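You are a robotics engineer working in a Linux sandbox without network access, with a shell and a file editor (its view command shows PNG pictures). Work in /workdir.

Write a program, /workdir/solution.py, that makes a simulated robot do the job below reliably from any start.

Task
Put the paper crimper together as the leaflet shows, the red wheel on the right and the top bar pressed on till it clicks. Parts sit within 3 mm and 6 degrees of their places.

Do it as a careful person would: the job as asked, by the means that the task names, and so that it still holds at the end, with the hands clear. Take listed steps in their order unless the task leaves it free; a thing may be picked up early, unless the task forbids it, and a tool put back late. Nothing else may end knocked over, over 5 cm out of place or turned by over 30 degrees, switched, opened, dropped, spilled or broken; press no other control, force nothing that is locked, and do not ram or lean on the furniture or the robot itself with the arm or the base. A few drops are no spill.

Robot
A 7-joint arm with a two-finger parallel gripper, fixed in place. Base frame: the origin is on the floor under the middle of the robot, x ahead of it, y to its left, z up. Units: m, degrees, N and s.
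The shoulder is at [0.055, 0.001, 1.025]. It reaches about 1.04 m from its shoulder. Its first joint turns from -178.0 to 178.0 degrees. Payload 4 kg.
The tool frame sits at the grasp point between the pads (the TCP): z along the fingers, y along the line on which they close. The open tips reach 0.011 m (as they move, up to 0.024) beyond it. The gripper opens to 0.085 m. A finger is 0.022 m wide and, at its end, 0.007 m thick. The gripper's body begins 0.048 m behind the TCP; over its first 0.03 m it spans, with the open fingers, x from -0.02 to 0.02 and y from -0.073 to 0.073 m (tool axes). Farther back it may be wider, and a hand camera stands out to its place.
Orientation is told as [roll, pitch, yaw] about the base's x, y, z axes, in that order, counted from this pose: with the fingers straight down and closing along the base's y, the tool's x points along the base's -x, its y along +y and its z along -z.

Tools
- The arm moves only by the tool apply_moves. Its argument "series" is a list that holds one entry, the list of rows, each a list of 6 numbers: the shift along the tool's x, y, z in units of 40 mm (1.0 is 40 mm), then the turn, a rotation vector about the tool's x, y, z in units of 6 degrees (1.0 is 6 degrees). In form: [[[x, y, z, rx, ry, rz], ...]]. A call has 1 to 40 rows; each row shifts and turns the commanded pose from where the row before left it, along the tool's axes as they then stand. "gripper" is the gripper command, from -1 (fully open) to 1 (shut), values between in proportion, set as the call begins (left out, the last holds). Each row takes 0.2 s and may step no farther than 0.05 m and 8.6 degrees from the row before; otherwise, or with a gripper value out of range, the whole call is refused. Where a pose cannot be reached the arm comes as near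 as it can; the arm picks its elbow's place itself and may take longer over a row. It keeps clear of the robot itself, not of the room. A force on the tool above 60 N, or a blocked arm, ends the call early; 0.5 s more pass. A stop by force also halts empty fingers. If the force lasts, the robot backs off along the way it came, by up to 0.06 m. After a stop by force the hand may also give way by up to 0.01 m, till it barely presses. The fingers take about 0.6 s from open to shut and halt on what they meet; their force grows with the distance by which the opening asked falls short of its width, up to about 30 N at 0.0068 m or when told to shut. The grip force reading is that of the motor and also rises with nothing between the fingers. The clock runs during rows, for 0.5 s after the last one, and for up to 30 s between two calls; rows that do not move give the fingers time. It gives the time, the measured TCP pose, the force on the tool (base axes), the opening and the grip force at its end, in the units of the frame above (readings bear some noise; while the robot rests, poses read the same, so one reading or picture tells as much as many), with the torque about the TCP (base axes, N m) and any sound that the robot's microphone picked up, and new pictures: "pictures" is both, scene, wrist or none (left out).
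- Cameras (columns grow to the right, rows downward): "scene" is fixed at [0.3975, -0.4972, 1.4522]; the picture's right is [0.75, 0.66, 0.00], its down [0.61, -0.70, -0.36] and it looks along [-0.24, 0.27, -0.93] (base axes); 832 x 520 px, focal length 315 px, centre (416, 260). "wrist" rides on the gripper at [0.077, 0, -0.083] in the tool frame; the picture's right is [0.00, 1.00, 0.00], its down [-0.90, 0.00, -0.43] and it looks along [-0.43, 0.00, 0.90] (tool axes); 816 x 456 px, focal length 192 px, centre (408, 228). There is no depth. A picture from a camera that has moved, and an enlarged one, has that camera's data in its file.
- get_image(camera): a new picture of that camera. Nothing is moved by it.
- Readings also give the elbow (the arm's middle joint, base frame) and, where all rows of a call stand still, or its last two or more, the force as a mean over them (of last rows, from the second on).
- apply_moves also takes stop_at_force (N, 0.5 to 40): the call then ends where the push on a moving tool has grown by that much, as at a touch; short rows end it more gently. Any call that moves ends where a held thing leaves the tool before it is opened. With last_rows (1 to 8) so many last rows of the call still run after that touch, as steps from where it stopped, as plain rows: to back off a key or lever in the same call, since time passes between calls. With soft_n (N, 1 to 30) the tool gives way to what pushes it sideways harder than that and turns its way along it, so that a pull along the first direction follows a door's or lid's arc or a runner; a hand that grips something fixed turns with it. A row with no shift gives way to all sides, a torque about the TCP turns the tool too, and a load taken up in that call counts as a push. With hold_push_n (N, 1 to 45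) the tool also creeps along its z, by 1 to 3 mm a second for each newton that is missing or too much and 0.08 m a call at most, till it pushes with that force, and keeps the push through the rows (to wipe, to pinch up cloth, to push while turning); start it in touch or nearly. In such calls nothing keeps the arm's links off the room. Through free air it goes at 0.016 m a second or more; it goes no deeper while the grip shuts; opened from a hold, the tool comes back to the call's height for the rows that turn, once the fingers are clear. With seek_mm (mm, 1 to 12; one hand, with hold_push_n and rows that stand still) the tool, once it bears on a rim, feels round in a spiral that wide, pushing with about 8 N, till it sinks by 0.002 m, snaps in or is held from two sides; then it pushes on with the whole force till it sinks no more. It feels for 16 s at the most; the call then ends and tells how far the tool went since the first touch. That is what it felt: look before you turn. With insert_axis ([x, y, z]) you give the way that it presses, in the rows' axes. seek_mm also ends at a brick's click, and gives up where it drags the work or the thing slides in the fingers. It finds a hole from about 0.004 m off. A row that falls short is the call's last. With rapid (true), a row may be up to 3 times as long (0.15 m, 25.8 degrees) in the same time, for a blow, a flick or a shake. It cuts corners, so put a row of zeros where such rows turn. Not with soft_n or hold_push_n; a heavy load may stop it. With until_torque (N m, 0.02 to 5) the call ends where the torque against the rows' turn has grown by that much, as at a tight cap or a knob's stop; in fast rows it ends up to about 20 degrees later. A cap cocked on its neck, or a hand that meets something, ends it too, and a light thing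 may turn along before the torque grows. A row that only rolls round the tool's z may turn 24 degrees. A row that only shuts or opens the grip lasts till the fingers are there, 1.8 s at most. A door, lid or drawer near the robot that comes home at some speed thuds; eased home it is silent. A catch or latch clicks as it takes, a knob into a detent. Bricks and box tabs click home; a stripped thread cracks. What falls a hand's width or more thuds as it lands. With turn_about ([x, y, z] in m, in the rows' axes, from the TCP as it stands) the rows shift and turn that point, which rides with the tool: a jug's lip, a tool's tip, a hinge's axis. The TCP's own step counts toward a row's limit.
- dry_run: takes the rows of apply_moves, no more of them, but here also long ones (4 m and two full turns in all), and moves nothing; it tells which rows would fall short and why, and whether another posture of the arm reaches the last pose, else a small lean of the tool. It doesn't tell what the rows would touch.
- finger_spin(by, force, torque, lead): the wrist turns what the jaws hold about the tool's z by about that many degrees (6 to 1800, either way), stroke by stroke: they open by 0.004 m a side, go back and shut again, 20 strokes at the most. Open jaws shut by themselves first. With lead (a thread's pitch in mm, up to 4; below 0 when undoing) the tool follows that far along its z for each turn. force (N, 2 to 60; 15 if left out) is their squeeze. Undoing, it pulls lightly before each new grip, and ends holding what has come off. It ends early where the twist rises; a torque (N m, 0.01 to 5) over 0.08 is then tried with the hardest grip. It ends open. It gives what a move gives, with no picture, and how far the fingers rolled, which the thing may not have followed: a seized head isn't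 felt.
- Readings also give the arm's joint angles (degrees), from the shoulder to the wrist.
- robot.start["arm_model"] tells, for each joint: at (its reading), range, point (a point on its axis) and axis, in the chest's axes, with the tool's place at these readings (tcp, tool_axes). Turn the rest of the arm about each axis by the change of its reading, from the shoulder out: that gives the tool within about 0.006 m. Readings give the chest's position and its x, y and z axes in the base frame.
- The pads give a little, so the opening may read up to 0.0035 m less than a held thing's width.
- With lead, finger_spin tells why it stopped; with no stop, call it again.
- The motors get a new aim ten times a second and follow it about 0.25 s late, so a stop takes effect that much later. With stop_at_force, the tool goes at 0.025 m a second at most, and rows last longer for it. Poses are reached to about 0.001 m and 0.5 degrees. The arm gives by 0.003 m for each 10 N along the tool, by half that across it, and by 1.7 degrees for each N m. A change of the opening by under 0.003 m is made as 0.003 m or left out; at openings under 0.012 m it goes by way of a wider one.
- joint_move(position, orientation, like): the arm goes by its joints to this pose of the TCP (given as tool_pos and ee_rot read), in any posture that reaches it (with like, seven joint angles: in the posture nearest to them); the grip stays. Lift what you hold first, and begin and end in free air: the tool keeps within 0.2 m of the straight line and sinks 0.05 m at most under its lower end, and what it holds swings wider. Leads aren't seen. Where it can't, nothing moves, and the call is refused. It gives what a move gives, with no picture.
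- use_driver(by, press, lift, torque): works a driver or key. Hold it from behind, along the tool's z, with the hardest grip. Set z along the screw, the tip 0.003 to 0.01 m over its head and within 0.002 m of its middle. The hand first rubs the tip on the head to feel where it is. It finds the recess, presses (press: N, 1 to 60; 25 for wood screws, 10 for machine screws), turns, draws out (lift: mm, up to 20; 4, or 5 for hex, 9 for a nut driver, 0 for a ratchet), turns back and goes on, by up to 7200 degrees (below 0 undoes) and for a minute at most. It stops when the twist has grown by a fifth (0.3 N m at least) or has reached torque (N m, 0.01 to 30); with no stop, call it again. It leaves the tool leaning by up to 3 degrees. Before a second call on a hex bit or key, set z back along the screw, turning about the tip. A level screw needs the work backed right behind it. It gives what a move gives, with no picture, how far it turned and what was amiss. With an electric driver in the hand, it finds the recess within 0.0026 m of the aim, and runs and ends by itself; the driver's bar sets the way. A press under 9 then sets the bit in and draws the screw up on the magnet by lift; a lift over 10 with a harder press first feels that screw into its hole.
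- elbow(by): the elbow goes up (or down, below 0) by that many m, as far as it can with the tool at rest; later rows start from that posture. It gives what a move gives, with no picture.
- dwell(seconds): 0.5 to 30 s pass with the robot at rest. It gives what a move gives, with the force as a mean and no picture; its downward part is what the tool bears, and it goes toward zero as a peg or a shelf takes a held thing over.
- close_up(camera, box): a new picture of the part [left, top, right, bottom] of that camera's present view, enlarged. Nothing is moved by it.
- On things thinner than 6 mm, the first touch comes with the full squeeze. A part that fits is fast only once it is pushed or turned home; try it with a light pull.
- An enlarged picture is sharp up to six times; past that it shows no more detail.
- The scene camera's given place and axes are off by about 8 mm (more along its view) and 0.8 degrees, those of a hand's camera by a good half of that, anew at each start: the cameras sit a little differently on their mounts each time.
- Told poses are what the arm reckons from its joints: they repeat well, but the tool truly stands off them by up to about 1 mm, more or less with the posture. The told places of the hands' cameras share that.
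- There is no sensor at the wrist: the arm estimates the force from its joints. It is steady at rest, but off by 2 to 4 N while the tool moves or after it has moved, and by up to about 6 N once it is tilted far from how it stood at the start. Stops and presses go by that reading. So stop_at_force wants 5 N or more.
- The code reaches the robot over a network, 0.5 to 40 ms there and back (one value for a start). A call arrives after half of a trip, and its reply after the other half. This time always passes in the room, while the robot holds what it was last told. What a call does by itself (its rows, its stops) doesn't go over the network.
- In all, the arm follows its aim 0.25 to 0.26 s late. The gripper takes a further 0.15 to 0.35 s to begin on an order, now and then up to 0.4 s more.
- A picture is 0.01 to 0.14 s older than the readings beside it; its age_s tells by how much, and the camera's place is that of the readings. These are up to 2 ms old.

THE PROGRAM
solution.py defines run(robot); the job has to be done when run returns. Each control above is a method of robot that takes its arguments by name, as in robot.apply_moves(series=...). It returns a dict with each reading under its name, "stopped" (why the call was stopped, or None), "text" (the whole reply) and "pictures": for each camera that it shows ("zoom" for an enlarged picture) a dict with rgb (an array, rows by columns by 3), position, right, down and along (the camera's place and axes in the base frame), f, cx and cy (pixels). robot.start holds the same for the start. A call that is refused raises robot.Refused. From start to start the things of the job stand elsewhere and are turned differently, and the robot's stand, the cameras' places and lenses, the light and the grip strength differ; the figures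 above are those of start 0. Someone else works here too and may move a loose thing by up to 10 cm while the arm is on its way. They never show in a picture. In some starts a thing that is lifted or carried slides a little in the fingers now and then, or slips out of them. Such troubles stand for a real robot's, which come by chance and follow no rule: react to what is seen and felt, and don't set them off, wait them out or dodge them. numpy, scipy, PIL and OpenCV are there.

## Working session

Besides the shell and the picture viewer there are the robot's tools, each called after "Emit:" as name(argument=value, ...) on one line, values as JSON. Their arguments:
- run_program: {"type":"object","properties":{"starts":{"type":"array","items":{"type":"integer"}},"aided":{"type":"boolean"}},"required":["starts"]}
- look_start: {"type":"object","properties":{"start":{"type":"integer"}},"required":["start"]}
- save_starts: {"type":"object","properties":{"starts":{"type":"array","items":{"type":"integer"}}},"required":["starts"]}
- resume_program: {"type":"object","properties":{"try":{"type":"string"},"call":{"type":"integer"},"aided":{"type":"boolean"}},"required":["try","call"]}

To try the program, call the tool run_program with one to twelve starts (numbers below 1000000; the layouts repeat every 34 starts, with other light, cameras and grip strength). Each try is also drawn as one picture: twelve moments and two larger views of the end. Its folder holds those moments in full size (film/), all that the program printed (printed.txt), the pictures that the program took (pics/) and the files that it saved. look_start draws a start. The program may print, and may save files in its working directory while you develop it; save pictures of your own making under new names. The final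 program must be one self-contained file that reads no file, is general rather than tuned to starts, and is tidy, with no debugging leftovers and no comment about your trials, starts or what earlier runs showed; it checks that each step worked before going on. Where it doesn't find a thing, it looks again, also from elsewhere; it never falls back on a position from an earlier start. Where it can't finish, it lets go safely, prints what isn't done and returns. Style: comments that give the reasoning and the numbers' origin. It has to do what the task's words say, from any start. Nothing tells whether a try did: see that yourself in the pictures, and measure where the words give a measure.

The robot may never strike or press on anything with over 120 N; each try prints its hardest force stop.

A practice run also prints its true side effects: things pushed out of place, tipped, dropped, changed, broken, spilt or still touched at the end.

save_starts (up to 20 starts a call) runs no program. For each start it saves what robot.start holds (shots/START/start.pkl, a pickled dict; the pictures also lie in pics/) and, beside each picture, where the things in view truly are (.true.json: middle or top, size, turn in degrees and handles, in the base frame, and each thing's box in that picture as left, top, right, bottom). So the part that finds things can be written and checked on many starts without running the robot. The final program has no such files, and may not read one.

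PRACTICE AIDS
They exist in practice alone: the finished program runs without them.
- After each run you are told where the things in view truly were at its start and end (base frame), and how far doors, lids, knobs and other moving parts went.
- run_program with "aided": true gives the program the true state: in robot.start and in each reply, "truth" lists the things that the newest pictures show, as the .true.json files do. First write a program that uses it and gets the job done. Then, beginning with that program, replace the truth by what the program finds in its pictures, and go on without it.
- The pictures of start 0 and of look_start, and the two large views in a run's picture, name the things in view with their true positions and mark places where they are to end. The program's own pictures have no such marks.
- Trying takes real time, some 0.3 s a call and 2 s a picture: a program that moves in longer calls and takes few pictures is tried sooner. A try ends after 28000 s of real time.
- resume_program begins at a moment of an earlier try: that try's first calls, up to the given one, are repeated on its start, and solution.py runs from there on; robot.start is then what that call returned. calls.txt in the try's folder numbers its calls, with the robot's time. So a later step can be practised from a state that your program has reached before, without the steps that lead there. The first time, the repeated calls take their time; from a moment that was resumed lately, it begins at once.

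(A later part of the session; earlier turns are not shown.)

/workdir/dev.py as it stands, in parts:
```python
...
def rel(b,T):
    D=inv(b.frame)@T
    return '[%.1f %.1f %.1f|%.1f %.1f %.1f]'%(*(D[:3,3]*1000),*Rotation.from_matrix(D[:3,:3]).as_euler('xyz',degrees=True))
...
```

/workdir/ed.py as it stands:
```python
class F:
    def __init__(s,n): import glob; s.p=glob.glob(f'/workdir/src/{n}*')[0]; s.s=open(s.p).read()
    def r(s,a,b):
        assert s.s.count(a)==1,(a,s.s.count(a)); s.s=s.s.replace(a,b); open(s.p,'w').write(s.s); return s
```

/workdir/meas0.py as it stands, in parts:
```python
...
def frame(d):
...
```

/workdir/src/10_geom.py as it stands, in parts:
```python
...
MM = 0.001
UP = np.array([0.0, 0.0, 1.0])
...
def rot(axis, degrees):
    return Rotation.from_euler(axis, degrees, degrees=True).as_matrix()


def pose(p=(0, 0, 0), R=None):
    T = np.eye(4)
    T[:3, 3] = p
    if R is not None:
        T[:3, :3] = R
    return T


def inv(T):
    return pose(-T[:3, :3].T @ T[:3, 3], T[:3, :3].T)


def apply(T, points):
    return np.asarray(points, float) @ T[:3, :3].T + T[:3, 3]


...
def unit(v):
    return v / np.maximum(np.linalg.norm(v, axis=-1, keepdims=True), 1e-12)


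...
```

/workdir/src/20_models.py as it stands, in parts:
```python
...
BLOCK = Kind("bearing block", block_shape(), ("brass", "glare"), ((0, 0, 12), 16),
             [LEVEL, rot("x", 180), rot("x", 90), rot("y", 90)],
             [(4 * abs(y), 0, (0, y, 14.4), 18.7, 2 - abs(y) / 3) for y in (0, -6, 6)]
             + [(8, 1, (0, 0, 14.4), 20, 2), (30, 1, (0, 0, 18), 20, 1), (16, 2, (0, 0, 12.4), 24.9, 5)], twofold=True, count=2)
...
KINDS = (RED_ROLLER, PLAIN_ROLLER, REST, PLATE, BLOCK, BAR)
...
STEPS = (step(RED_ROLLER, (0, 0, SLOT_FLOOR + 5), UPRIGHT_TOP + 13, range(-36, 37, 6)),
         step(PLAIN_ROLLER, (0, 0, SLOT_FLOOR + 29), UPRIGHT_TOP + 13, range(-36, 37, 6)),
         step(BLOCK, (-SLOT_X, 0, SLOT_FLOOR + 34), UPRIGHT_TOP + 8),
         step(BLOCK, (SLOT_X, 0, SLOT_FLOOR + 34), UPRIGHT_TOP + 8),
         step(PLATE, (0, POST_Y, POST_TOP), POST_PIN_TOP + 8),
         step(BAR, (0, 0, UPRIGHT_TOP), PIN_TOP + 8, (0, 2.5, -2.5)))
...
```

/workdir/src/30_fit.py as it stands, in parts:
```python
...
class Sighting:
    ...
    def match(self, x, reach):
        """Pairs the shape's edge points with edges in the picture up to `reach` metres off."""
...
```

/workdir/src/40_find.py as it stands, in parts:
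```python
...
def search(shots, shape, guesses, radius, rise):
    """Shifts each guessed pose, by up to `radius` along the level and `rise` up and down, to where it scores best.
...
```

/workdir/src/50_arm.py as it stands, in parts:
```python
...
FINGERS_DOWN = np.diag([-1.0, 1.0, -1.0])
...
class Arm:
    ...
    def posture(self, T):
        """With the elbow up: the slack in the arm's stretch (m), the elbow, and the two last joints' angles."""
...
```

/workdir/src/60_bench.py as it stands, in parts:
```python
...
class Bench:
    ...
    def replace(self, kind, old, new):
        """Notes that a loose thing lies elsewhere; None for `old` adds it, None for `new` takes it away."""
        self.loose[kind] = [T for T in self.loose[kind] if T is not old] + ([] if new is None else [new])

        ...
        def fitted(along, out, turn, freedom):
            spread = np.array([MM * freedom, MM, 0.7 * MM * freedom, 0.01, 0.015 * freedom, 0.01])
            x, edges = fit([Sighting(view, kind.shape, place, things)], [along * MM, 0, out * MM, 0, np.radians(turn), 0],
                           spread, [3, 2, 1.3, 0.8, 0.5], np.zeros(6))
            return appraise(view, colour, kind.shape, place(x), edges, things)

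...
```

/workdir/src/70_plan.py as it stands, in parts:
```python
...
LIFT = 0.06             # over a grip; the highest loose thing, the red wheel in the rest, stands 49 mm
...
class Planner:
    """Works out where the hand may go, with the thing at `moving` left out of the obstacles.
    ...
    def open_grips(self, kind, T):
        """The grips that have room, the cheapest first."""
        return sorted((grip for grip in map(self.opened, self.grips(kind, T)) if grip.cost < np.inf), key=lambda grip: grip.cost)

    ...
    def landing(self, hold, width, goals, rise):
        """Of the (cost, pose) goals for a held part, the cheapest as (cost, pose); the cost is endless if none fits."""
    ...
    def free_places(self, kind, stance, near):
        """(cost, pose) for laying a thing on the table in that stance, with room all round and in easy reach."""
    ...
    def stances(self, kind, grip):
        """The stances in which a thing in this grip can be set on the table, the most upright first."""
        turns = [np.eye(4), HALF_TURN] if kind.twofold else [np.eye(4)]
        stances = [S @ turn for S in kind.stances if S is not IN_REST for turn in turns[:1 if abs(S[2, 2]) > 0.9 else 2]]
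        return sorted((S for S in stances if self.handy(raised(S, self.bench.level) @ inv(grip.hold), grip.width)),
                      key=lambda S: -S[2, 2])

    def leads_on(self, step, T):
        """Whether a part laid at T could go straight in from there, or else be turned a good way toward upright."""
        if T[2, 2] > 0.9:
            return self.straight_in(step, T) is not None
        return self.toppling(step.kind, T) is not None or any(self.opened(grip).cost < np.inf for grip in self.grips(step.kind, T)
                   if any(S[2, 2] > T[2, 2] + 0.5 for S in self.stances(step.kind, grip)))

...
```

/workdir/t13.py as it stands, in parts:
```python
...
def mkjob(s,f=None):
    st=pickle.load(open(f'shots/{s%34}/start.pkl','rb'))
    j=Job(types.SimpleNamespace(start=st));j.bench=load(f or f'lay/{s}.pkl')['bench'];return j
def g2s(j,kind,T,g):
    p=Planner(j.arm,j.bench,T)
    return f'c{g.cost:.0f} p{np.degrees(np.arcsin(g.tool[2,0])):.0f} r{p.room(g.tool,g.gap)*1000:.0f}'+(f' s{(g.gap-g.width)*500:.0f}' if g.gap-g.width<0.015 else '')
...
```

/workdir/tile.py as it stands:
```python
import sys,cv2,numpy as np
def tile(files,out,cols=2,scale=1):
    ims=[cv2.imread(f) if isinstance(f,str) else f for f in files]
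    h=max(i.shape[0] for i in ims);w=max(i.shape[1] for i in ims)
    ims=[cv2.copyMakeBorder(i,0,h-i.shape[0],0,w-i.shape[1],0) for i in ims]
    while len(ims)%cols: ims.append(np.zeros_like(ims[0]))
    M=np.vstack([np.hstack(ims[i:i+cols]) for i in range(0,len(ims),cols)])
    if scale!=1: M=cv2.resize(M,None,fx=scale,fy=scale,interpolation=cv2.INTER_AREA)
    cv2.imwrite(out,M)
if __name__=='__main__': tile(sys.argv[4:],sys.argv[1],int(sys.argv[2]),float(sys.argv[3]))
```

View /workdir/v/a.png

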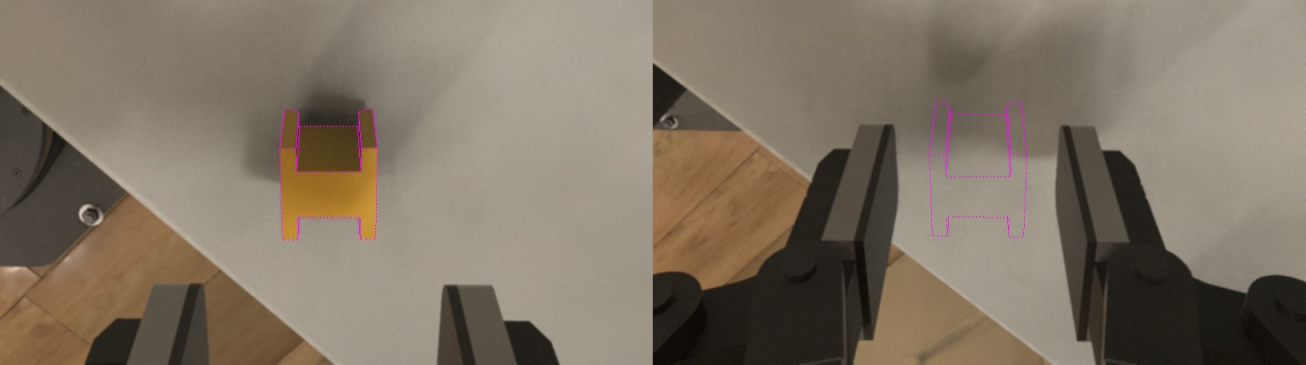

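```bash
cd /workdir && python - <<'E'
import glob,re,numpy as np
for f in sorted(glob.glob('runs/01[4-9]*/log.txt')+glob.glob('runs/02*/log.txt')):
    J=[list(map(int,m.split())) for m in re.findall(r' j \[([-\d ]+)\]',open(f).read())]
    if not J: continue
    J=np.array(J)
    if abs(J[:,2]).max()>35 or abs(J[:,4]).max()>70 or J[:,5].min()<15 or abs(J[:,6]).max()>165:
        print(f.split('/')[1],'j3',J[:,2].min(),J[:,2].max(),'j4',J[:,3].min(),J[:,3].max(),'j5',J[:,4].min(),J[:,4].max(),'j6',J[:,5].min(),J[:,5].max(),'j7',J[:,6].min(),J[:,6].max(), 'reach',open(f).read().count('out of reach'))
E
grep -n "move" runs/021_start44/log.txt | sed -n 58,100p | cut -c1-150
```

```text
015_start0 j3 -36 38 j4 39 91 j5 -33 19 j6 43 85 j7 -126 99 reach 0
015_start1 j3 -43 19 j4 70 90 j5 -19 13 j6 59 83 j7 -90 95 reach 0
015_start3 j3 -36 29 j4 13 112 j5 -18 9 j6 33 100 j7 -86 92 reach 0
015_start4 j3 -45 31 j4 52 102 j5 -27 17 j6 36 82 j7 -94 96 reach 0
015_start5 j3 -41 32 j4 28 70 j5 -24 19 j6 50 92 j7 -88 102 reach 0
015_start6 j3 -46 37 j4 51 94 j5 -35 18 j6 42 82 j7 -93 96 reach 0
016_start1 j3 -43 31 j4 14 97 j5 -28 13 j6 39 96 j7 -97 103 reach 0
016_start11 j3 -37 50 j4 39 95 j5 -42 32 j6 41 86 j7 -151 92 reach 0
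016_start13 j3 -35 41 j4 22 84 j5 -36 28 j6 47 91 j7 -152 99 reach 0
016_start23 j3 -37 32 j4 31 86 j5 -30 14 j6 46 86 j7 -87 93 reach 0
016_start25 j3 -46 50 j4 39 103 j5 -43 35 j6 36 82 j7 -148 103 reach 0
016_start3 j3 -37 35 j4 14 112 j5 -23 10 j6 32 100 j7 -86 93 reach 0
016_start5 j3 -42 31 j4 21 92 j5 -29 18 j6 32 92 j7 -88 124 reach 0
016_start6 j3 -45 36 j4 50 95 j5 -33 32 j6 25 82 j7 -100 96 reach 0
016_start8 j3 -37 30 j4 20 95 j5 -29 13 j6 42 93 j7 -97 102 reach 0
016_start9 j3 -41 54 j4 14 79 j5 -37 34 j6 43 96 j7 -101 103 reach 0
018_start10 j3 -35 40 j4 10 83 j5 -38 13 j6 41 93 j7 -141 121 reach 0
018_start12 j3 -56 36 j4 57 125 j5 -20 51 j6 1 78 j7 -102 99 reach 0
018_start14 j3 -36 27 j4 37 87 j5 -24 18 j6 46 86 j7 -86 118 reach 0
018_start15 j3 -47 48 j4 51 101 j5 -28 35 j6 37 94 j7 -134 97 reach 0
018_start16 j3 -56 26 j4 36 99 j5 -20 26 j6 38 78 j7 -102 99 reach 0
018_start17 j3 -36 35 j4 38 95 j5 -34 16 j6 41 86 j7 -129 92 reach 0
018_start18 j3 -37 30 j4 42 95 j5 -26 11 j6 40 86 j7 -86 93 reach 0
018_start19 j3 -45 58 j4 17 126 j5 -143 36 j6 38 94 j7 -108 137 reach 0
018_start20 j3 -37 31 j4 26 84 j5 -30 25 j6 48 86 j7 -138 96 reach 0
018_start21 j3 -44 32 j4 19 89 j5 -20 22 j6 38 93 j7 -108 90 reach 0
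018_start28 j3 -51 45 j4 8 96 j5 -25 72 j6 35 87 j7 -139 94 reach 0
018_start9 j3 -41 36 j4 4 80 j5 -34 24 j6 41 101 j7 -97 98 reach 0
019_start12 j3 -57 28 j4 57 99 j5 -24 26 j6 38 78 j7 -102 100 reach 0
019_start20 j3 -36 32 j4 26 84 j5 -31 19 j6 48 88 j7 -138 95 reach 0
019_start22 j3 -47 19 j4 32 83 j5 -13 18 j6 66 105 j7 -16 49 reach 0
019_start24 j3 -51 35 j4 54 100 j5 -29 40 j6 37 81 j7 -102 98 reach 0
019_start26 j3 -37 30 j4 23 82 j5 -27 10 j6 48 86 j7 -87 101 reach 0
019_start27 j3 -48 37 j4 50 96 j5 -32 32 j6 18 81 j7 -133 96 reach 0
019_start29 j3 -51 38 j4 39 131 j5 -32 117 j6 36 86 j7 -107 115 reach 0
019_start30 j3 -44 32 j4 42 103 j5 -28 33 j6 36 81 j7 -100 141 reach 0
019_start31 j3 -38 31 j4 29 97 j5 -28 24 j6 41 86 j7 -93 92 reach 0
019_start32 j3 -38 40 j4 11 83 j5 -38 10 j6 36 99 j7 -153 103 reach 0
019_start33 j3 -38 33 j4 35 94 j5 -30 15 j6 41 86 j7 -94 97 reach 0
019_start7 j3 -48 49 j4 25 105 j5 -57 36 j6 -14 90 j7 -108 104 reach 0
020_start22 j3 -36 43 j4 37 89 j5 -47 36 j6 40 85 j7 -149 118 reach 0
020_start33 j3 -67 39 j4 40 94 j5 -51 68 j6 37 86 j7 -123 161 reach 0
021_start34 j3 -48 49 j4 28 82 j5 -59 58 j6 44 90 j7 -127 131 reach 0
021_start35 j3 -42 28 j4 31 96 j5 -27 39 j6 40 83 j7 -91 119 reach 0
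021_start36 j3 -56 30 j4 61 113 j5 -43 41 j6 29 78 j7 -104 103 reach 0
021_start37 j3 -37 44 j4 14 112 j5 -48 16 j6 11 100 j7 -153 121 reach 0
021_start38 j3 -45 32 j4 53 102 j5 -45 37 j6 37 81 j7 -124 109 reach 0
021_start40 j3 -44 49 j4 41 95 j5 -57 52 j6 26 82 j7 -126 115 reach 0
021_start41 j3 -38 46 j4 25 92 j5 -57 44 j6 43 86 j7 -112 138 reach 0
021_start44 j3 -96 48 j4 17 130 j5 -175 43 j6 -95 89 j7 -175 131 reach 1
021_start45 j3 -40 59 j4 40 94 j5 -63 52 j6 41 86 j7 -151 121 reach 0
91:[212s c67]   move False [-107.2 -81.9 73.2|0.0 -44.8 98.1] gap 0.0 F [-1.0, 0.8, 1.5] j [ -1  72 -71 121 -45 -54 -90] stopped in row 5: the held th
93:[213s c67]   move None [-107.2 -81.9 73.3|0.0 -44.9 98.2] gap 0.0 F [-1.1, 1.4, 2.2] j [ -1  72 -71 122 -45 -54 -90]   
94:[215s c67]   move True [-107.4 -81.5 140.4|0.0 -44.9 98.1] gap 0.0 F [1.1, 1.3, 2.1] j [ -3  62 -76 120 -58 -49 -86]   
95:[222s c67]   move True [-129.9 -110.1 259.8|-0.2 10.0 -90.2] gap 84.7 F [-0.6, 0.5, 1.5] j [  13   61  -96   78 -110  -95  131]   
96:[232s c67]   move None [-130.1 -109.8 259.9|-0.2 9.9 -89.8] gap 84.7 F [-2.2, 1.2, 1.9] j [43 28 -9 79  6 63 -7]   
97:[235s c67]   move True [129.8 -110.4 260.0|-0.1 10.0 -90.1] gap 84.7 F [-0.2, 2.0, 0.6] j [16 35 -9 68  1 68 22]   
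99:[249s c76]   move True [-123.5 -72.1 136.0|-0.1 -0.1 172.2] gap 84.7 F [-0.5, 1.9, 2.8] j [ 54  46  13  69 -10  66 -94]   
100:[253s c76]   move True [-112.8 -83.6 136.3|0.2 -0.1 -87.8] gap 84.7 F [-1.6, 0.6, 1.9] j [ 40  46 -12  71  10  64  -6]   
101:[257s c76]   move True [-103.2 -71.0 135.6|-0.1 -0.1 12.1] gap 84.7 F [-0.3, 1.5, 1.0] j [ 29  51 -35  67  29  70  83]   
102:[259s c76]   move None [-103.6 -71.2 135.8|-0.1 0.0 12.0] gap 84.7 F [-0.1, 1.4, 0.7] j [ 46  46   2  68  -2  66 103]   
106:[299s c114]   move True [-104.5 -87.2 86.6|0.0 -44.8 121.2] gap 35.3 F [-1.6, 2.0, 2.4] j [  40   43   15  116 -109   42  -35]   
108:[301s c114]   move True [-103.1 -87.0 55.8|0.0 -44.8 121.2] gap 35.3 F [-1.1, 0.3, 1.1] j [  40   47   15  116 -114   44  -30]   
109:[302s c114]   move True [-103.2 -86.9 25.9|0.0 -44.8 121.3] gap 35.3 F [-0.4, 0.9, 2.8] j [  40   52   15  116 -118   46  -25]   
111:[304s c114]   move None [-103.3 -86.9 26.1|0.0 -44.8 121.3] gap 18.7 F [-0.6, 0.8, 2.8] j [  40   52   15  116 -118   46  -25]   
112:[305s c114]   move False [-103.0 -87.9 86.1|-0.1 -45.0 121.2] gap 0.0 F [-2.2, 0.6, 3.4] j [  40   43   15  116 -109   42  -35] stopped in row 6: 
114:[306s c114]   move None [-103.0 -88.0 86.1|-0.1 -45.0 121.3] gap 0.0 F [-1.9, 0.9, 3.1] j [  40   43   15  116 -109   42  -35]   
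115:[308s c114]   move True [-103.1 -87.6 140.3|-0.1 -45.0 121.3] gap 0.0 F [-0.7, 0.4, -0.3] j [ 40  35  15 115 -98  39 -47]   
116:[314s c114]   move True [-130.5 -110.5 260.3|-0.1 10.2 -89.8] gap 85.2 F [-0.7, 0.1, 1.2] j [54 28  9 80 -4 63  0]   
117:[317s c114]   move True [129.6 -110.9 260.2|-0.0 10.2 -89.8] gap 85.2 F [0.5, 0.8, 2.1] j [ 25  34   9  68 -11  69  30]   
118:[320s c114]   move True [0.1 -110.6 260.8|-0.3 9.8 -30.1] gap 85.2 F [-1.1, -0.1, 3.0] j [26 35 -6 68 -6 75 75]   
119:[325s c114]   move True [0.0 -110.3 259.8|-0.0 10.2 -149.9] gap 85.2 F [-1.0, -0.3, 1.5] j [ 55  33  28  74  -8  70 -45]   
121:[346s c132]   move True [-141.9 -99.5 136.4|0.2 -0.0 173.9] gap 85.2 F [-0.6, 0.3, 1.1] j [ 65  45  30  76 -23  65 -84]   
122:[348s c132]   move None [-141.4 -99.3 135.6|-0.0 -0.1 174.2] gap 85.2 F [-0.8, 1.4, 1.8] j [  49   43    0   75    0   62 -100]   
123:[352s c132]   move True [-131.2 -110.9 135.7|-0.1 -0.2 -86.0] gap 85.2 F [-2.0, -0.8, 2.0] j [ 35  44 -24  77  19  63 -13]   
124:[355s c132]   move True [-122.1 -97.7 135.3|0.0 -0.1 13.9] gap 85.2 F [-1.4, 0.6, 2.0] j [ 24  52 -48  74  38  70  75]   
125:[358s c132]   move None [-122.0 -97.4 135.8|-0.2 0.0 14.1] gap 85.2 F [-1.9, -0.2, 2.1] j [43 44 -8 75  6 62 97]   
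129:[398s c170]   move True [-130.9 -116.2 86.7|-0.4 -44.9 101.2] gap 25.9 F [-0.1, -0.6, 1.1] j [  55   39   15  129 -153   36  -19]   
131:[400s c170]   move True [-129.7 -116.6 55.1|0.0 -45.3 100.4] gap 25.9 F [-0.6, 1.4, 2.8] j [  55   45   16  130 -156   43  -18]   
132:[402s c170]   move True [-129.6 -116.7 26.2|0.0 -45.3 100.4] gap 25.9 F [-0.6, 0.3, 2.9] j [  55   50   16  130 -158   48  -17]   
134:[403s c170]   move None [-129.7 -116.8 26.4|0.0 -45.3 100.4] gap 19.9 F [-0.7, 0.4, 3.1] j [  55   50   16  130 -158   48  -17]   
135:[405s c170]   move True [-129.5 -116.3 86.0|0.0 -45.1 100.4] gap 19.9 F [-1.2, 0.2, 1.2] j [  55   40   15  130 -154   37  -20]   
136:[412s c170]   move False [-119.6 -113.6 86.2|19.2 0.8 -71.3] gap 19.9 F [-0.1, 0.6, 0.2] j [  71   45   22   89 -175  -45 -175]   ['out of reach, 
138:[413s c170]   move None [-119.6 -113.7 86.3|19.2 0.8 -71.2] gap 19.9 F [-0.2, 0.6, 0.1] j [  71   45   22   89 -175  -45 -175]   
139:[418s c170]   move False [-128.1 -115.6 86.9|16.2 -36.4 70.5] gap 0.0 F [-0.7, 0.1, 1.9] j [  75   42   40  126 -131   34  -74] stopped in row 26:
141:[420s c170]   move True [-127.8 -115.3 140.3|16.3 -36.4 70.3] gap 0.0 F [0.3, 0.2, 1.0] j [  72   32   36  124 -120   24  -82]   
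142:[435s c170]   move True [-130.0 -111.2 261.2|-0.1 10.1 -90.1] gap 85.2 F [-0.7, 0.7, 2.3] j [ 73  31  40  80 -23  66  14]   
143:[438s c170]   move None [-129.1 -109.7 260.1|-0.1 9.6 -90.1] gap 85.2 F [-1.5, -0.4, 1.9] j [43 29 -9 78  6 64 -8]   
144:[442s c170]   move True [130.0 -110.0 259.7|0.1 10.0 -90.1] gap 85.2 F [-1.3, 0.8, 2.5] j [16 35 -9 68  2 68 22]   
145:[444s c170]   move True [-0.1 -110.3 260.3|0.1 10.2 -30.1] gap 85.2 F [0.1, 0.2, 1.4] j [ 16  37 -26  68   6  74  67]   
146:[449s c170]   move True [-0.8 -109.8 259.5|0.1 9.9 -150.0] gap 85.2 F [-0.8, -0.3, 0.6] j [ 44  32   8  73   4  70 -54]   
148:[468s c186]   move True [-166.0 -84.7 135.6|0.1 0.1 176.4] gap 85.2 F [-0.7, -1.3, 1.7] j [ 57  45  11  71  -8  64 -95]   
149:[472s c187]   move True [-155.1 -95.4 136.2|0.1 0.1 -83.5] gap 85.2 F [-2.1, -0.4, 3.2] j [ 43  44 -14  74  11  63  -7]   
150:[476s c187]   move True [-146.4 -82.9 136.0|0.2 -0.1 16.3] gap 85.2 F [-2.0, -0.4, 2.0] j [ 32  50 -37  70  30  69  82]   
```

```bash
cd /workdir && cat t13.py | head -30; grep -n "posture(" src/*.py | cut -c1-150; cp -r src src_v21; (OMP_NUM_THREADS=1 timeout 560 python t14.py 5 3 50 > mc_a.txt 2>&1 &); OMP_NUM_THREADS=1 timeout 560 python t14.py 6 3 50 > mc_b.txt 2>&1; sleep 5; cat mc_a.txt mc_b.txt
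```

```text
exec(open('dev.py').read())
import types
def mkjob(s,f=None):
    st=pickle.load(open(f'shots/{s%34}/start.pkl','rb'))
    j=Job(types.SimpleNamespace(start=st));j.bench=load(f or f'lay/{s}.pkl')['bench'];return j
def g2s(j,kind,T,g):
    p=Planner(j.arm,j.bench,T)
    return f'c{g.cost:.0f} p{np.degrees(np.arcsin(g.tool[2,0])):.0f} r{p.room(g.tool,g.gap)*1000:.0f}'+(f' s{(g.gap-g.width)*500:.0f}' if g.gap-g.width<0.015 else '')
def sim(s):
    j=mkjob(s);b=j.bench;o=[];t0=time.time()
    def aside(step,T):
        p=Planner(j.arm,b,T);plan=p.elsewhere(step,T)
        if plan: o.append(f'ASIDE {step.kind.name[:5]} {g2s(j,step.kind,T,plan[0])}');b.replace(step.kind,T,plan[1]);return True
        plan=p.push(step.kind,T)
        if plan: o.append(f'PUSH {step.kind.name[:5]}');b.replace(step.kind,T,shifted(T,(plan[2]-plan[0])[:3,3]*0.8));return True
        o.append(f'FAIL {step.kind.name[:5]} {rel(b,T)}');b.replace(step.kind,T,None);return False
    for step in STEPS:
        kind=step.kind
        for _ in range(5):
            if not b.loose[kind]: o.append('-');break
            w=j.in_the_way(step)
            if w: aside(*w);continue
            plans=[(Planner(j.arm,b,T).straight_in(step,T),T) for T in b.loose[kind]]
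            g,T=min(plans,key=lambda p:p[0].cost if p[0] else np.inf)
            if g is None:
                if not aside(step,T): break
                continue
            o.append(g2s(j,kind,T,g));b.replace(kind,T,None);break
        b.fitted.append((kind,b.frame@step.seat))
    print(s,' | '.join(o),f'{time.time()-t0:.0f}s')
src/50_arm.py:64:    def posture(self, T):
src/50_arm.py:79:        slack, _, bend, twist = self.posture(T)
src/50_arm.py:84:        twist = self.posture(T)[3]
src/50_arm.py:137:        _, _, bend, twist = self.posture(T)
src/70_plan.py:33:        slack, _, _, twist = self.arm.posture(raised(tool, rise))
src/70_plan.py:253:            if self.arm.posture(tool)[0] > 0.006:
src/80_job.py:84:            while arm.posture(tool)[0] < 0.02:
src/x_collect.py:25:    print(arm.follow([up,T]),arm.reply['joint angles'],arm.posture(arm.tool))
src/x_collect.py:34:        print(arm.reaches(T),arm.follow([T]),arm.reply['joint angles'],arm.posture(arm.tool))
src/x_collect.py:40:        print(arm.follow([T]),arm.reply['joint angles'],arm.posture(arm.tool))
4 1 [-83.6 52.2 24.9|180.0 0.0 -114.8] ['FAIL'] [-83.6 52.2 24.9|180.0 0.0 -114.8] 4s
7 0 [-1.5 55.8 0.0|0.0 0.0 -148.1] ['FAIL'] [-1.5 55.8 0.0|0.0 0.0 -148.1] 2s
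6 3 [-102.9 49.2 9.4|-112.6 90.0 0.0] ['FAIL'] [-102.9 49.2 9.4|-112.6 90.0 0.0] 5s
8 0 [27.5 24.4 8.2|0.0 0.0 -79.4] ['FAIL'] [27.5 24.4 8.2|0.0 0.0 -79.4] 1s
6 0 [-10.3 -23.4 8.2|0.0 0.0 83.2] ['FAIL'] [-10.3 -23.4 8.2|0.0 0.0 83.2] 2s
bearing block [((0, 'FAIL'), 3), ((0, 'aside in'), 1), ((0, 'in'), 18), ((1, 'FAIL'), 1), ((1, 'aside aside aside in'), 3), ((1, 'aside aside in'), 1), ((1, 'aside in'), 1), ((2, 'aside aside in'), 3), ((2, 'aside in'), 6), ((2, 'in'), 3), ((3, 'FAIL'), 1), ((3, 'aside aside in'), 2), ((3, 'aside in'), 6), ((3, 'push aside in'), 1)]
11 1 [108.1 38.1 24.9|180.0 0.0 7.0] ['FAIL'] [108.1 38.1 24.9|180.0 0.0 7.0] 1s
1 1 [151.1 -62.9 24.9|180.0 0.0 -11.6] ['aside', 'aside', 'aside', 'aside', 'aside', 'aside'] [150.0 -60.0 24.9|180.0 0.0 0.0] 14s
11 0 [19.6 30.2 8.2|0.0 0.0 129.9] ['FAIL'] [19.6 30.2 8.2|0.0 0.0 129.9] 1s
3 1 [41.0 -23.2 33.1|180.0 0.0 -68.6] ['FAIL'] [41.0 -23.2 33.1|180.0 0.0 -68.6] 3s
bearing block [((0, 'FAIL'), 1), ((0, 'aside in'), 1), ((0, 'in'), 6), ((1, 'FAIL'), 2), ((1, 'aside aside aside aside aside aside'), 1), ((1, 'aside aside aside in'), 2), ((1, 'aside aside in'), 12), ((2, 'aside aside in'), 6), ((2, 'aside in'), 3), ((2, 'in'), 2), ((2, 'push aside aside in'), 2), ((3, 'aside aside in'), 8), ((3, 'aside in'), 4)]
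```

```bash
cd /workdir && python - <<'E'
import glob,re,numpy as np
n=0;tot=0
for f in sorted(glob.glob('runs/01[4-9]*/log.txt')+glob.glob('runs/02*/log.txt')):
    L=open(f).read().splitlines();tot+=1
    for i,l in enumerate(L):
        if 'held thing left' in l:
            tk=[x for x in L[:i] if 'TAKE' in x][-1]
            nx=next((x for x in L[i:] if ('IDENT' in x and 'None' not in x) or 'TAKE' in x),'')
            t0=int(re.match(r'\[(\d+)s',[x for x in L[:i] if 'refind' in x][-1]).group(1));t1=int(re.match(r'\[(\d+)s',l).group(1))
            ps=re.findall(r'\[([-\d. ]+)\|([-\d. ]+)\]',nx)
            print(f.split('/')[1],tk.split('TAKE ')[1][:5],'dt',t1-t0,'at',[round(float(v)) for v in re.search(r'\[([-\d. ]+)\|',l).group(1).split()],'->',ps and ([round(float(v)) for v in ps[-1][0].split()],[round(float(v)) for v in ps[-1][1].split()[:2]]));n+=1
print(n,tot)
E
```

```text
016_start1 top b dt 3 at [210, 13, 87] -> ([216, 15, 1], [0, 0])
016_start9 feed  dt 5 at [119, -84, 160] -> ([198, -79, -1], [0, 0])
016_start9 feed  dt 7 at [-42, -48, 100] -> []
018_start15 beari dt 6 at [-55, -26, 145] -> ([-145, -141, 0], [0, 0])
018_start15 beari dt 3 at [-83, -114, 67] -> ([-43, -125, 10], [-157, 90])
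018_start16 beari dt 3 at [-18, -96, 97] -> ([-19, -97, 0], [0, 0])
018_start16 beari dt 3 at [-20, -97, 98] -> ([-21, -97, 0], [0, 0])
018_start19 beari dt 4 at [-92, -111, 145] -> ([-284, -149, 1], [0, 0])
018_start19 beari dt 4 at [-284, -148, 98] -> ([-276, -173, 10], [52, 90])
018_start28 beari dt 3 at [49, -186, 97] -> ([-290, -28, 0], [0, 0])
018_start28 beari dt 5 at [-137, -1, 146] -> ([-183, -6, 0], [0, 0])
018_start9 feed  dt 5 at [132, -88, 160] -> ([215, -87, -1], [0, 0])
018_start9 top b dt 6 at [38, -68, 145] -> ([54, -102, 0], [0, 0])
019_start24 feed  dt 5 at [60, -111, 160] -> ([110, -97, 0], [0, 0])
019_start29 top b dt 3 at [130, -23, 69] -> ([149, -26, 0], [0, 0])
019_start29 beari dt 3 at [4, -162, 79] -> ([-132, 1, 1], [0, 0])
019_start29 beari dt 3 at [-26, -198, 86] -> ([-26, -170, 11], [180, 90])
019_start29 beari dt 4 at [6, -123, 166] -> ([0, -141, 2], [0, 0])
019_start30 feed  dt 7 at [88, -18, 160] -> ([152, 20, -1], [0, 0])
019_start30 feed  dt 4 at [145, 14, 77] -> ([154, 20, -1], [0, 0])
019_start32 beari dt 4 at [218, 14, 146] -> ([228, 15, 1], [0, 0])
019_start7 beari dt 3 at [-259, -158, 87] -> ([49, -96, 0], [0, 0])
019_start7 beari dt 5 at [21, -67, 147] -> ([48, -94, 0], [0, 0])
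021_start41 beari dt 3 at [53, -100, 100] -> ([50, -96, 0], [0, 0])
021_start41 feed  dt 5 at [83, -87, 160] -> ([175, -74, -1], [0, 0])
021_start43 top b dt 5 at [100, -100, 125] -> ([-200, -105, 27], [0, 0])
021_start44 beari dt 3 at [-117, -31, 100] -> ([-112, -50, 10], [90, 0])
021_start44 beari dt 2 at [-107, -82, 73] -> ([-120, -61, 11], [90, 0])
021_start44 beari dt 3 at [-103, -88, 86] -> ([-137, -86, 10], [79, 90])
021_start44 beari dt 16 at [-128, -116, 87] -> ([-157, -86, 1], [4, 0])
021_start45 beari dt 4 at [-73, -88, 96] -> ([-74, -89, -1], [0, 0])
31 56
```

```bash
cd /workdir && python - <<'E'
from ed import F
f=F('50')
f.r('''FINGERS_DOWN = np.diag([-1.0, 1.0, -1.0])
''','''FINGERS_DOWN = np.diag([-1.0, 1.0, -1.0])

# slack: what is left of the arm's stretch (m); roll, bend and twist: the angles of the last three joints.
Posture = collections.namedtuple("Posture", "slack roll bend twist")
''')
f.r('''        """With the elbow up: the slack in the arm's stretch (m), the elbow, and the two last joints' angles."""''','''        """The Posture that has the tool at T with the elbow up."""''')
f.r('''        twist = np.degrees(np.arctan2(np.cross(T[:3, 1], y) @ z, T[:3, 1] @ y))
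        return self.upper_arm + self.forearm - stretch, self.shoulder + elbow, np.degrees(np.arccos(forearm @ z)), twist
''','''        elbow_axis = unit(np.cross(along, UP))
        angles = (np.arctan2(np.cross(elbow_axis, y) @ forearm, elbow_axis @ y), np.arccos(forearm @ z),
                  np.arctan2(np.cross(T[:3, 1], y) @ z, T[:3, 1] @ y))
        return Posture(self.upper_arm + self.forearm - stretch, *np.degrees(angles))
''')
f.r('''        """Keeps `spare` (mm and degrees) from a straight elbow, a straight wrist and the joints' ends (117 and 175)."""
        slack, _, bend, twist = self.posture(T)
        return spare * MM < slack < 0.42 and 10 + spare < bend < 117 - spare and abs(twist) < 168 - spare
''','''        """Keeps `spare` (mm and degrees) from a straight elbow, a straight wrist and the joints' ends (117 and 175).

        With the forearm rolled well past a right angle the wrist would flip over on the way, and throw the elbow out.
        """
        slack, roll, bend, twist = self.posture(T)
        return (spare * MM < slack < 0.42 and abs(roll) < 100 - spare and 10 + spare < bend < 117 - spare
                and abs(twist) < 168 - spare)
''')
f.r("twist = self.posture(T)[3]","twist = self.posture(T).twist")
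f.r('''        _, _, bend, twist = self.posture(T)
''','''        _, roll, bend, twist = self.posture(T)
''')
f.r("35, 0, 65, 0, bend, twist]","35, 0, 65, roll, bend, twist]")
F('70').r("self.arm.posture(tool)[0] > 0.006","self.arm.posture(tool).slack > 0.006")
F('80').r("arm.posture(tool)[0] < 0.02","arm.posture(tool).slack < 0.02")
E
cat dev.py | head -20; cat > t22.py <<'E'
exec(open('t13.py').read().split("if __name__")[0])
import re
j=mkjob(10,'runs/021_start44/k36_ident.pkl') if os.path.exists('runs/021_start44/k36_ident.pkl') else mkjob(10,sorted(glob.glob('runs/021_start44/k*ident.pkl'))[0])
for l in open('runs/021_start44/log.txt').read().splitlines()[88:140]:
    m=re.search(r'move \w+ \[([-\d. ]+)\|([-\d. ]+)\].* j \[([-\d ]+)\]',l)
    if m:
        p,e,J=[np.array(x.split(),float) for x in m.groups()]
        T=j.bench.frame@pose(p/1000,Rotation.from_euler('xyz',e,degrees=True).as_matrix())@pose(R=FINGERS_DOWN)
        print(J,np.round(j.arm.posture(T)[1:]))
E
python t22.py 2>&1 | awk 'NR%3==0'
```

```text
import glob,pickle,json,time,sys
for f in sorted(glob.glob('/workdir/src/[1-8]*.py')): exec(open(f).read())
from tile import tile
np.set_printoptions(precision=3,suppress=True,linewidth=200)
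def draw(v,items,up=1,blockers=()):
    im=np.ascontiguousarray(np.clip(v.rgb[:,:,::-1],0,255).astype(np.uint8))
    if up!=1: im=cv2.resize(im,None,fx=up,fy=up,interpolation=cv2.INTER_CUBIC)
    for S,T in items:
        i,at,n=v.edges_of(S,T,blockers)
        for u in at:
            u=np.round((u+0.5)*up-0.5).astype(int)
            if 0<=u[0]<im.shape[1] and 0<=u[1]<im.shape[0]: im[u[1],u[0]]=(255,0,255)
    return im
def truth(s):
    out={}
    for f in glob.glob(f'/workdir/shots/{s%34}/pics/*.true.json'):
        for t in json.load(open(f))['things']: out[(t['name'],tuple(t['centre']))]=t
    return list(out.values())
BYNAME={k.name:k for k in KINDS}
def load(f):
    j=mkjob(10,'runs/021_start44/k36_ident.pkl') if os.path.exists('runs/021_start44/k36_ident.pkl') else mkjob(10,sorted(glob.glob('runs/021_start44/k*ident.pkl'))[0])
```

```bash
cd /workdir && sed -i '1s/^/import os\n/' t22.py && python t22.py 2>&1 | awk 'NR%3==0'; (OMP_NUM_THREADS=1 timeout 560 python t14.py 5 3 50 > mc_a.txt 2>&1 &); OMP_NUM_THREADS=1 timeout 560 python t14.py 6 3 50 > mc_b.txt 2>&1; sleep 15; cat mc_a.txt mc_b.txt
```

```text
[ -1.  72. -71. 122. -45. -54. -90.] [165.  31.  -5.]
[43. 28. -9. 79.  6. 63. -7.] [-0. 63. -4.]
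[ 40.  46. -12.  71.  10.  64.  -6.] [-0. 63.  0.]
[  40.   43.   15.  116. -109.   42.  -35.] [111.  33. -29.]
[  40.   52.   15.  116. -118.   46.  -25.] [121.  37. -16.]
[ 40.  35.  15. 115. -98.  39. -47.] [ 98.  31. -44.]
[26. 35. -6. 68. -6. 75. 75.] [10. 75. 78.]
[  49.   43.    0.   75.    0.   62. -100.] [   0.   61. -100.]
[43. 44. -8. 75.  6. 62. 97.] [ -0.  62. 101.]
[  55.   50.   16.  130. -158.   48.  -17.] [169.  45.  -0.]
[  71.   45.   22.   89. -175.  -45. -175.] [-26.  48. -13.]
4 1 [-83.6 52.2 24.9|180.0 0.0 -114.8] ['FAIL'] [-83.6 52.2 24.9|180.0 0.0 -114.8] 4s
7 0 [-1.5 55.8 0.0|0.0 0.0 -148.1] ['FAIL'] [-1.5 55.8 0.0|0.0 0.0 -148.1] 2s
6 3 [-102.9 49.2 9.4|-112.6 90.0 0.0] ['FAIL'] [-102.9 49.2 9.4|-112.6 90.0 0.0] 5s
8 0 [27.5 24.4 8.2|0.0 0.0 -79.4] ['FAIL'] [27.5 24.4 8.2|0.0 0.0 -79.4] 1s
6 0 [-10.3 -23.4 8.2|0.0 0.0 83.2] ['FAIL'] [-10.3 -23.4 8.2|0.0 0.0 83.2] 2s
bearing block [((0, 'FAIL'), 3), ((0, 'aside in'), 1), ((0, 'in'), 18), ((1, 'FAIL'), 1), ((1, 'aside aside aside in'), 4), ((1, 'aside aside in'), 1), ((2, 'aside aside in'), 6), ((2, 'aside in'), 4), ((2, 'in'), 2), ((3, 'FAIL'), 1), ((3, 'aside aside in'), 5), ((3, 'aside in'), 3), ((3, 'push aside aside in'), 1)]
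11 1 [108.1 38.1 24.9|180.0 0.0 7.0] ['FAIL'] [108.1 38.1 24.9|180.0 0.0 7.0] 1s
1 1 [151.1 -62.9 24.9|180.0 0.0 -11.6] ['aside', 'aside', 'aside', 'aside', 'aside', 'aside'] [150.0 -60.0 24.9|180.0 0.0 60.0] 16s
11 0 [19.6 30.2 8.2|0.0 0.0 129.9] ['FAIL'] [19.6 30.2 8.2|0.0 0.0 129.9] 1s
3 1 [41.0 -23.2 33.1|180.0 0.0 -68.6] ['FAIL'] [41.0 -23.2 33.1|180.0 0.0 -68.6] 3s
bearing block [((0, 'FAIL'), 1), ((0, 'aside in'), 1), ((0, 'in'), 6), ((1, 'FAIL'), 2), ((1, 'aside aside aside aside aside aside'), 1), ((1, 'aside aside aside in'), 6), ((1, 'aside aside in'), 8), ((2, 'aside aside in'), 7), ((2, 'aside in'), 4), ((2, 'push aside aside in'), 2), ((3, 'aside aside in'), 9), ((3, 'aside in'), 3)]
```

```bash
cd /workdir && python - <<'E'
from ed import F
F('50').r("np.cross(elbow_axis, y) @ forearm","np.cross(y, elbow_axis) @ forearm")
E
cat > t23.py <<'E'
exec(open('t13.py').read().split("if __name__")[0])
j=mkjob(1);b=j.bench;ki=3;step=STEPS[ki];kind=BLOCK
for st in STEPS[:ki]:
    b.loose[st.kind]=b.loose[st.kind][1:];b.fitted.append((st.kind,b.frame@st.seat))
b.loose[kind]=[]
T=b.frame@pose((.15,-.06,0),rot('z',60))@kind.stances[1];b.replace(kind,None,T)
print([(k.name[:5],rel(b,U)) for k in KINDS for U in b.loose[k]],apply(inv(b.frame),j.arm.shoulder))
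p=Planner(j.arm,b,T)
options=[(g,S) for g in p.open_grips(kind,T) for S in p.stances(kind,g)]
for g,S in sorted(options,key=lambda o:o[0].cost-200*round(o[1][2,2]))[:14]:
    pl=p.free_places(kind,S,T[:3,3]);L=[p.landing(g.hold,g.width,[(0,U)],LIFT)[0] for _,U in pl[:400]]
    fit_=[U for (_,U),c in zip(pl,L) if c<40]
    print(g2s(j,kind,T,g),g.width,S[2,:3].round(),len(pl),len(fit_),[int(p.leads_on(step,U)) for U in fit_[:30]])
E
OMP_NUM_THREADS=1 python t23.py
```

```text
[('rolle', '[-237.6 -34.6 0.0|-0.0 0.0 149.2]'), ('feed ', '[26.0 -122.5 -0.5|-0.0 0.0 14.9]'), ('beari', '[150.0 -60.0 24.9|180.0 0.0 60.0]'), ('top b', '[155.6 24.2 -0.2|0.0 0.0 -176.8]')] [-0.143 -0.606  0.285]
c71 p-45 r12 0.0187 [0. 1. 0.] 1074 107 [0, 0, 0, 0, 0, 0, 0, 0, 0, 0, 0, 0, 0, 0, 0, 0, 0, 0, 0, 0, 0, 0, 0, 1, 0, 0, 0, 0, 0, 1]
c73 p45 r12 0.0187 [0. 1. 0.] 1074 90 [0, 0, 0, 0, 0, 0, 0, 0, 0, 0, 0, 0, 0, 0, 0, 0, 0, 1, 0, 0, 0, 0, 1, 0, 0, 0, 0, 0, 0, 1]
c3 p0 r12 0.0187 [ 0.  0. -1.] 1116 361 [0, 1, 0, 0, 0, 1, 1, 1, 0, 1, 1, 0, 1, 0, 1, 1, 0, 1, 0, 1, 1, 0, 1, 0, 0, 1, 0, 1, 0, 0]
c3 p0 r12 0.0187 [ 0.  0. -1.] 1116 361 [0, 1, 0, 0, 0, 1, 1, 1, 0, 1, 1, 0, 1, 0, 0, 1, 1, 0, 1, 1, 1, 0, 1, 0, 0, 1, 0, 1, 0, 0]
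c8 p0 r12 0.02 [ 0.  0. -1.] 1116 362 [0, 1, 0, 0, 0, 1, 1, 0, 1, 1, 0, 1, 0, 0, 1, 0, 1, 0, 1, 1, 0, 1, 0, 0, 1, 0, 1, 0, 1, 1]
c12 p-10 r12 0.0187 [ 0.  0. -1.] 1116 330 [0, 1, 0, 0, 0, 1, 1, 0, 1, 1, 0, 1, 0, 0, 1, 0, 1, 1, 1, 0, 1, 0, 0, 1, 0, 1, 0, 0, 1, 1]
c13 p10 r12 0.0187 [ 0.  0. -1.] 1116 338 [0, 1, 0, 0, 0, 1, 1, 1, 0, 1, 1, 0, 1, 0, 1, 1, 0, 1, 0, 1, 1, 0, 1, 0, 0, 1, 0, 1, 0, 0]
c13 p10 r12 0.0187 [ 0.  0. -1.] 1116 338 [0, 1, 0, 0, 0, 1, 1, 1, 0, 1, 1, 0, 1, 0, 0, 1, 1, 0, 1, 1, 1, 0, 1, 0, 0, 1, 0, 1, 0, 0]
c18 p-10 r12 0.02 [ 0.  0. -1.] 1116 331 [0, 1, 0, 0, 0, 1, 1, 0, 1, 1, 0, 1, 0, 1, 0, 1, 0, 1, 1, 0, 1, 0, 0, 1, 0, 1, 0, 1, 1, 1]
c18 p10 r12 0.02 [ 0.  0. -1.] 1116 339 [0, 1, 0, 0, 0, 1, 1, 0, 1, 1, 0, 1, 0, 0, 1, 0, 1, 0, 1, 1, 0, 1, 0, 0, 1, 0, 1, 0, 1, 1]
c22 p-20 r12 0.0187 [ 0.  0. -1.] 1116 268 [0, 1, 0, 0, 1, 1, 0, 1, 1, 0, 1, 0, 0, 1, 0, 1, 1, 1, 0, 1, 0, 0, 1, 0, 1, 1, 1, 0, 1, 1]
c23 p20 r12 0.0187 [ 0.  0. -1.] 1116 289 [0, 1, 0, 0, 1, 1, 1, 0, 1, 1, 0, 1, 0, 1, 1, 0, 1, 1, 1, 0, 1, 0, 0, 1, 0, 0, 1, 1, 1, 0]
c27 p0 r12 0.0187 [ 0.  0. -1.] 1116 355 [0, 1, 0, 0, 0, 1, 1, 1, 0, 1, 1, 0, 1, 0, 1, 1, 0, 1, 0, 1, 1, 0, 1, 0, 0, 1, 0, 1, 0, 0]
c27 p0 r12 0.0187 [ 0.  0. -1.] 1116 357 [0, 1, 0, 0, 0, 1, 1, 1, 0, 1, 1, 0, 1, 0, 1, 1, 0, 1, 0, 1, 1, 0, 1, 0, 0, 1, 0, 1, 0, 0]
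```

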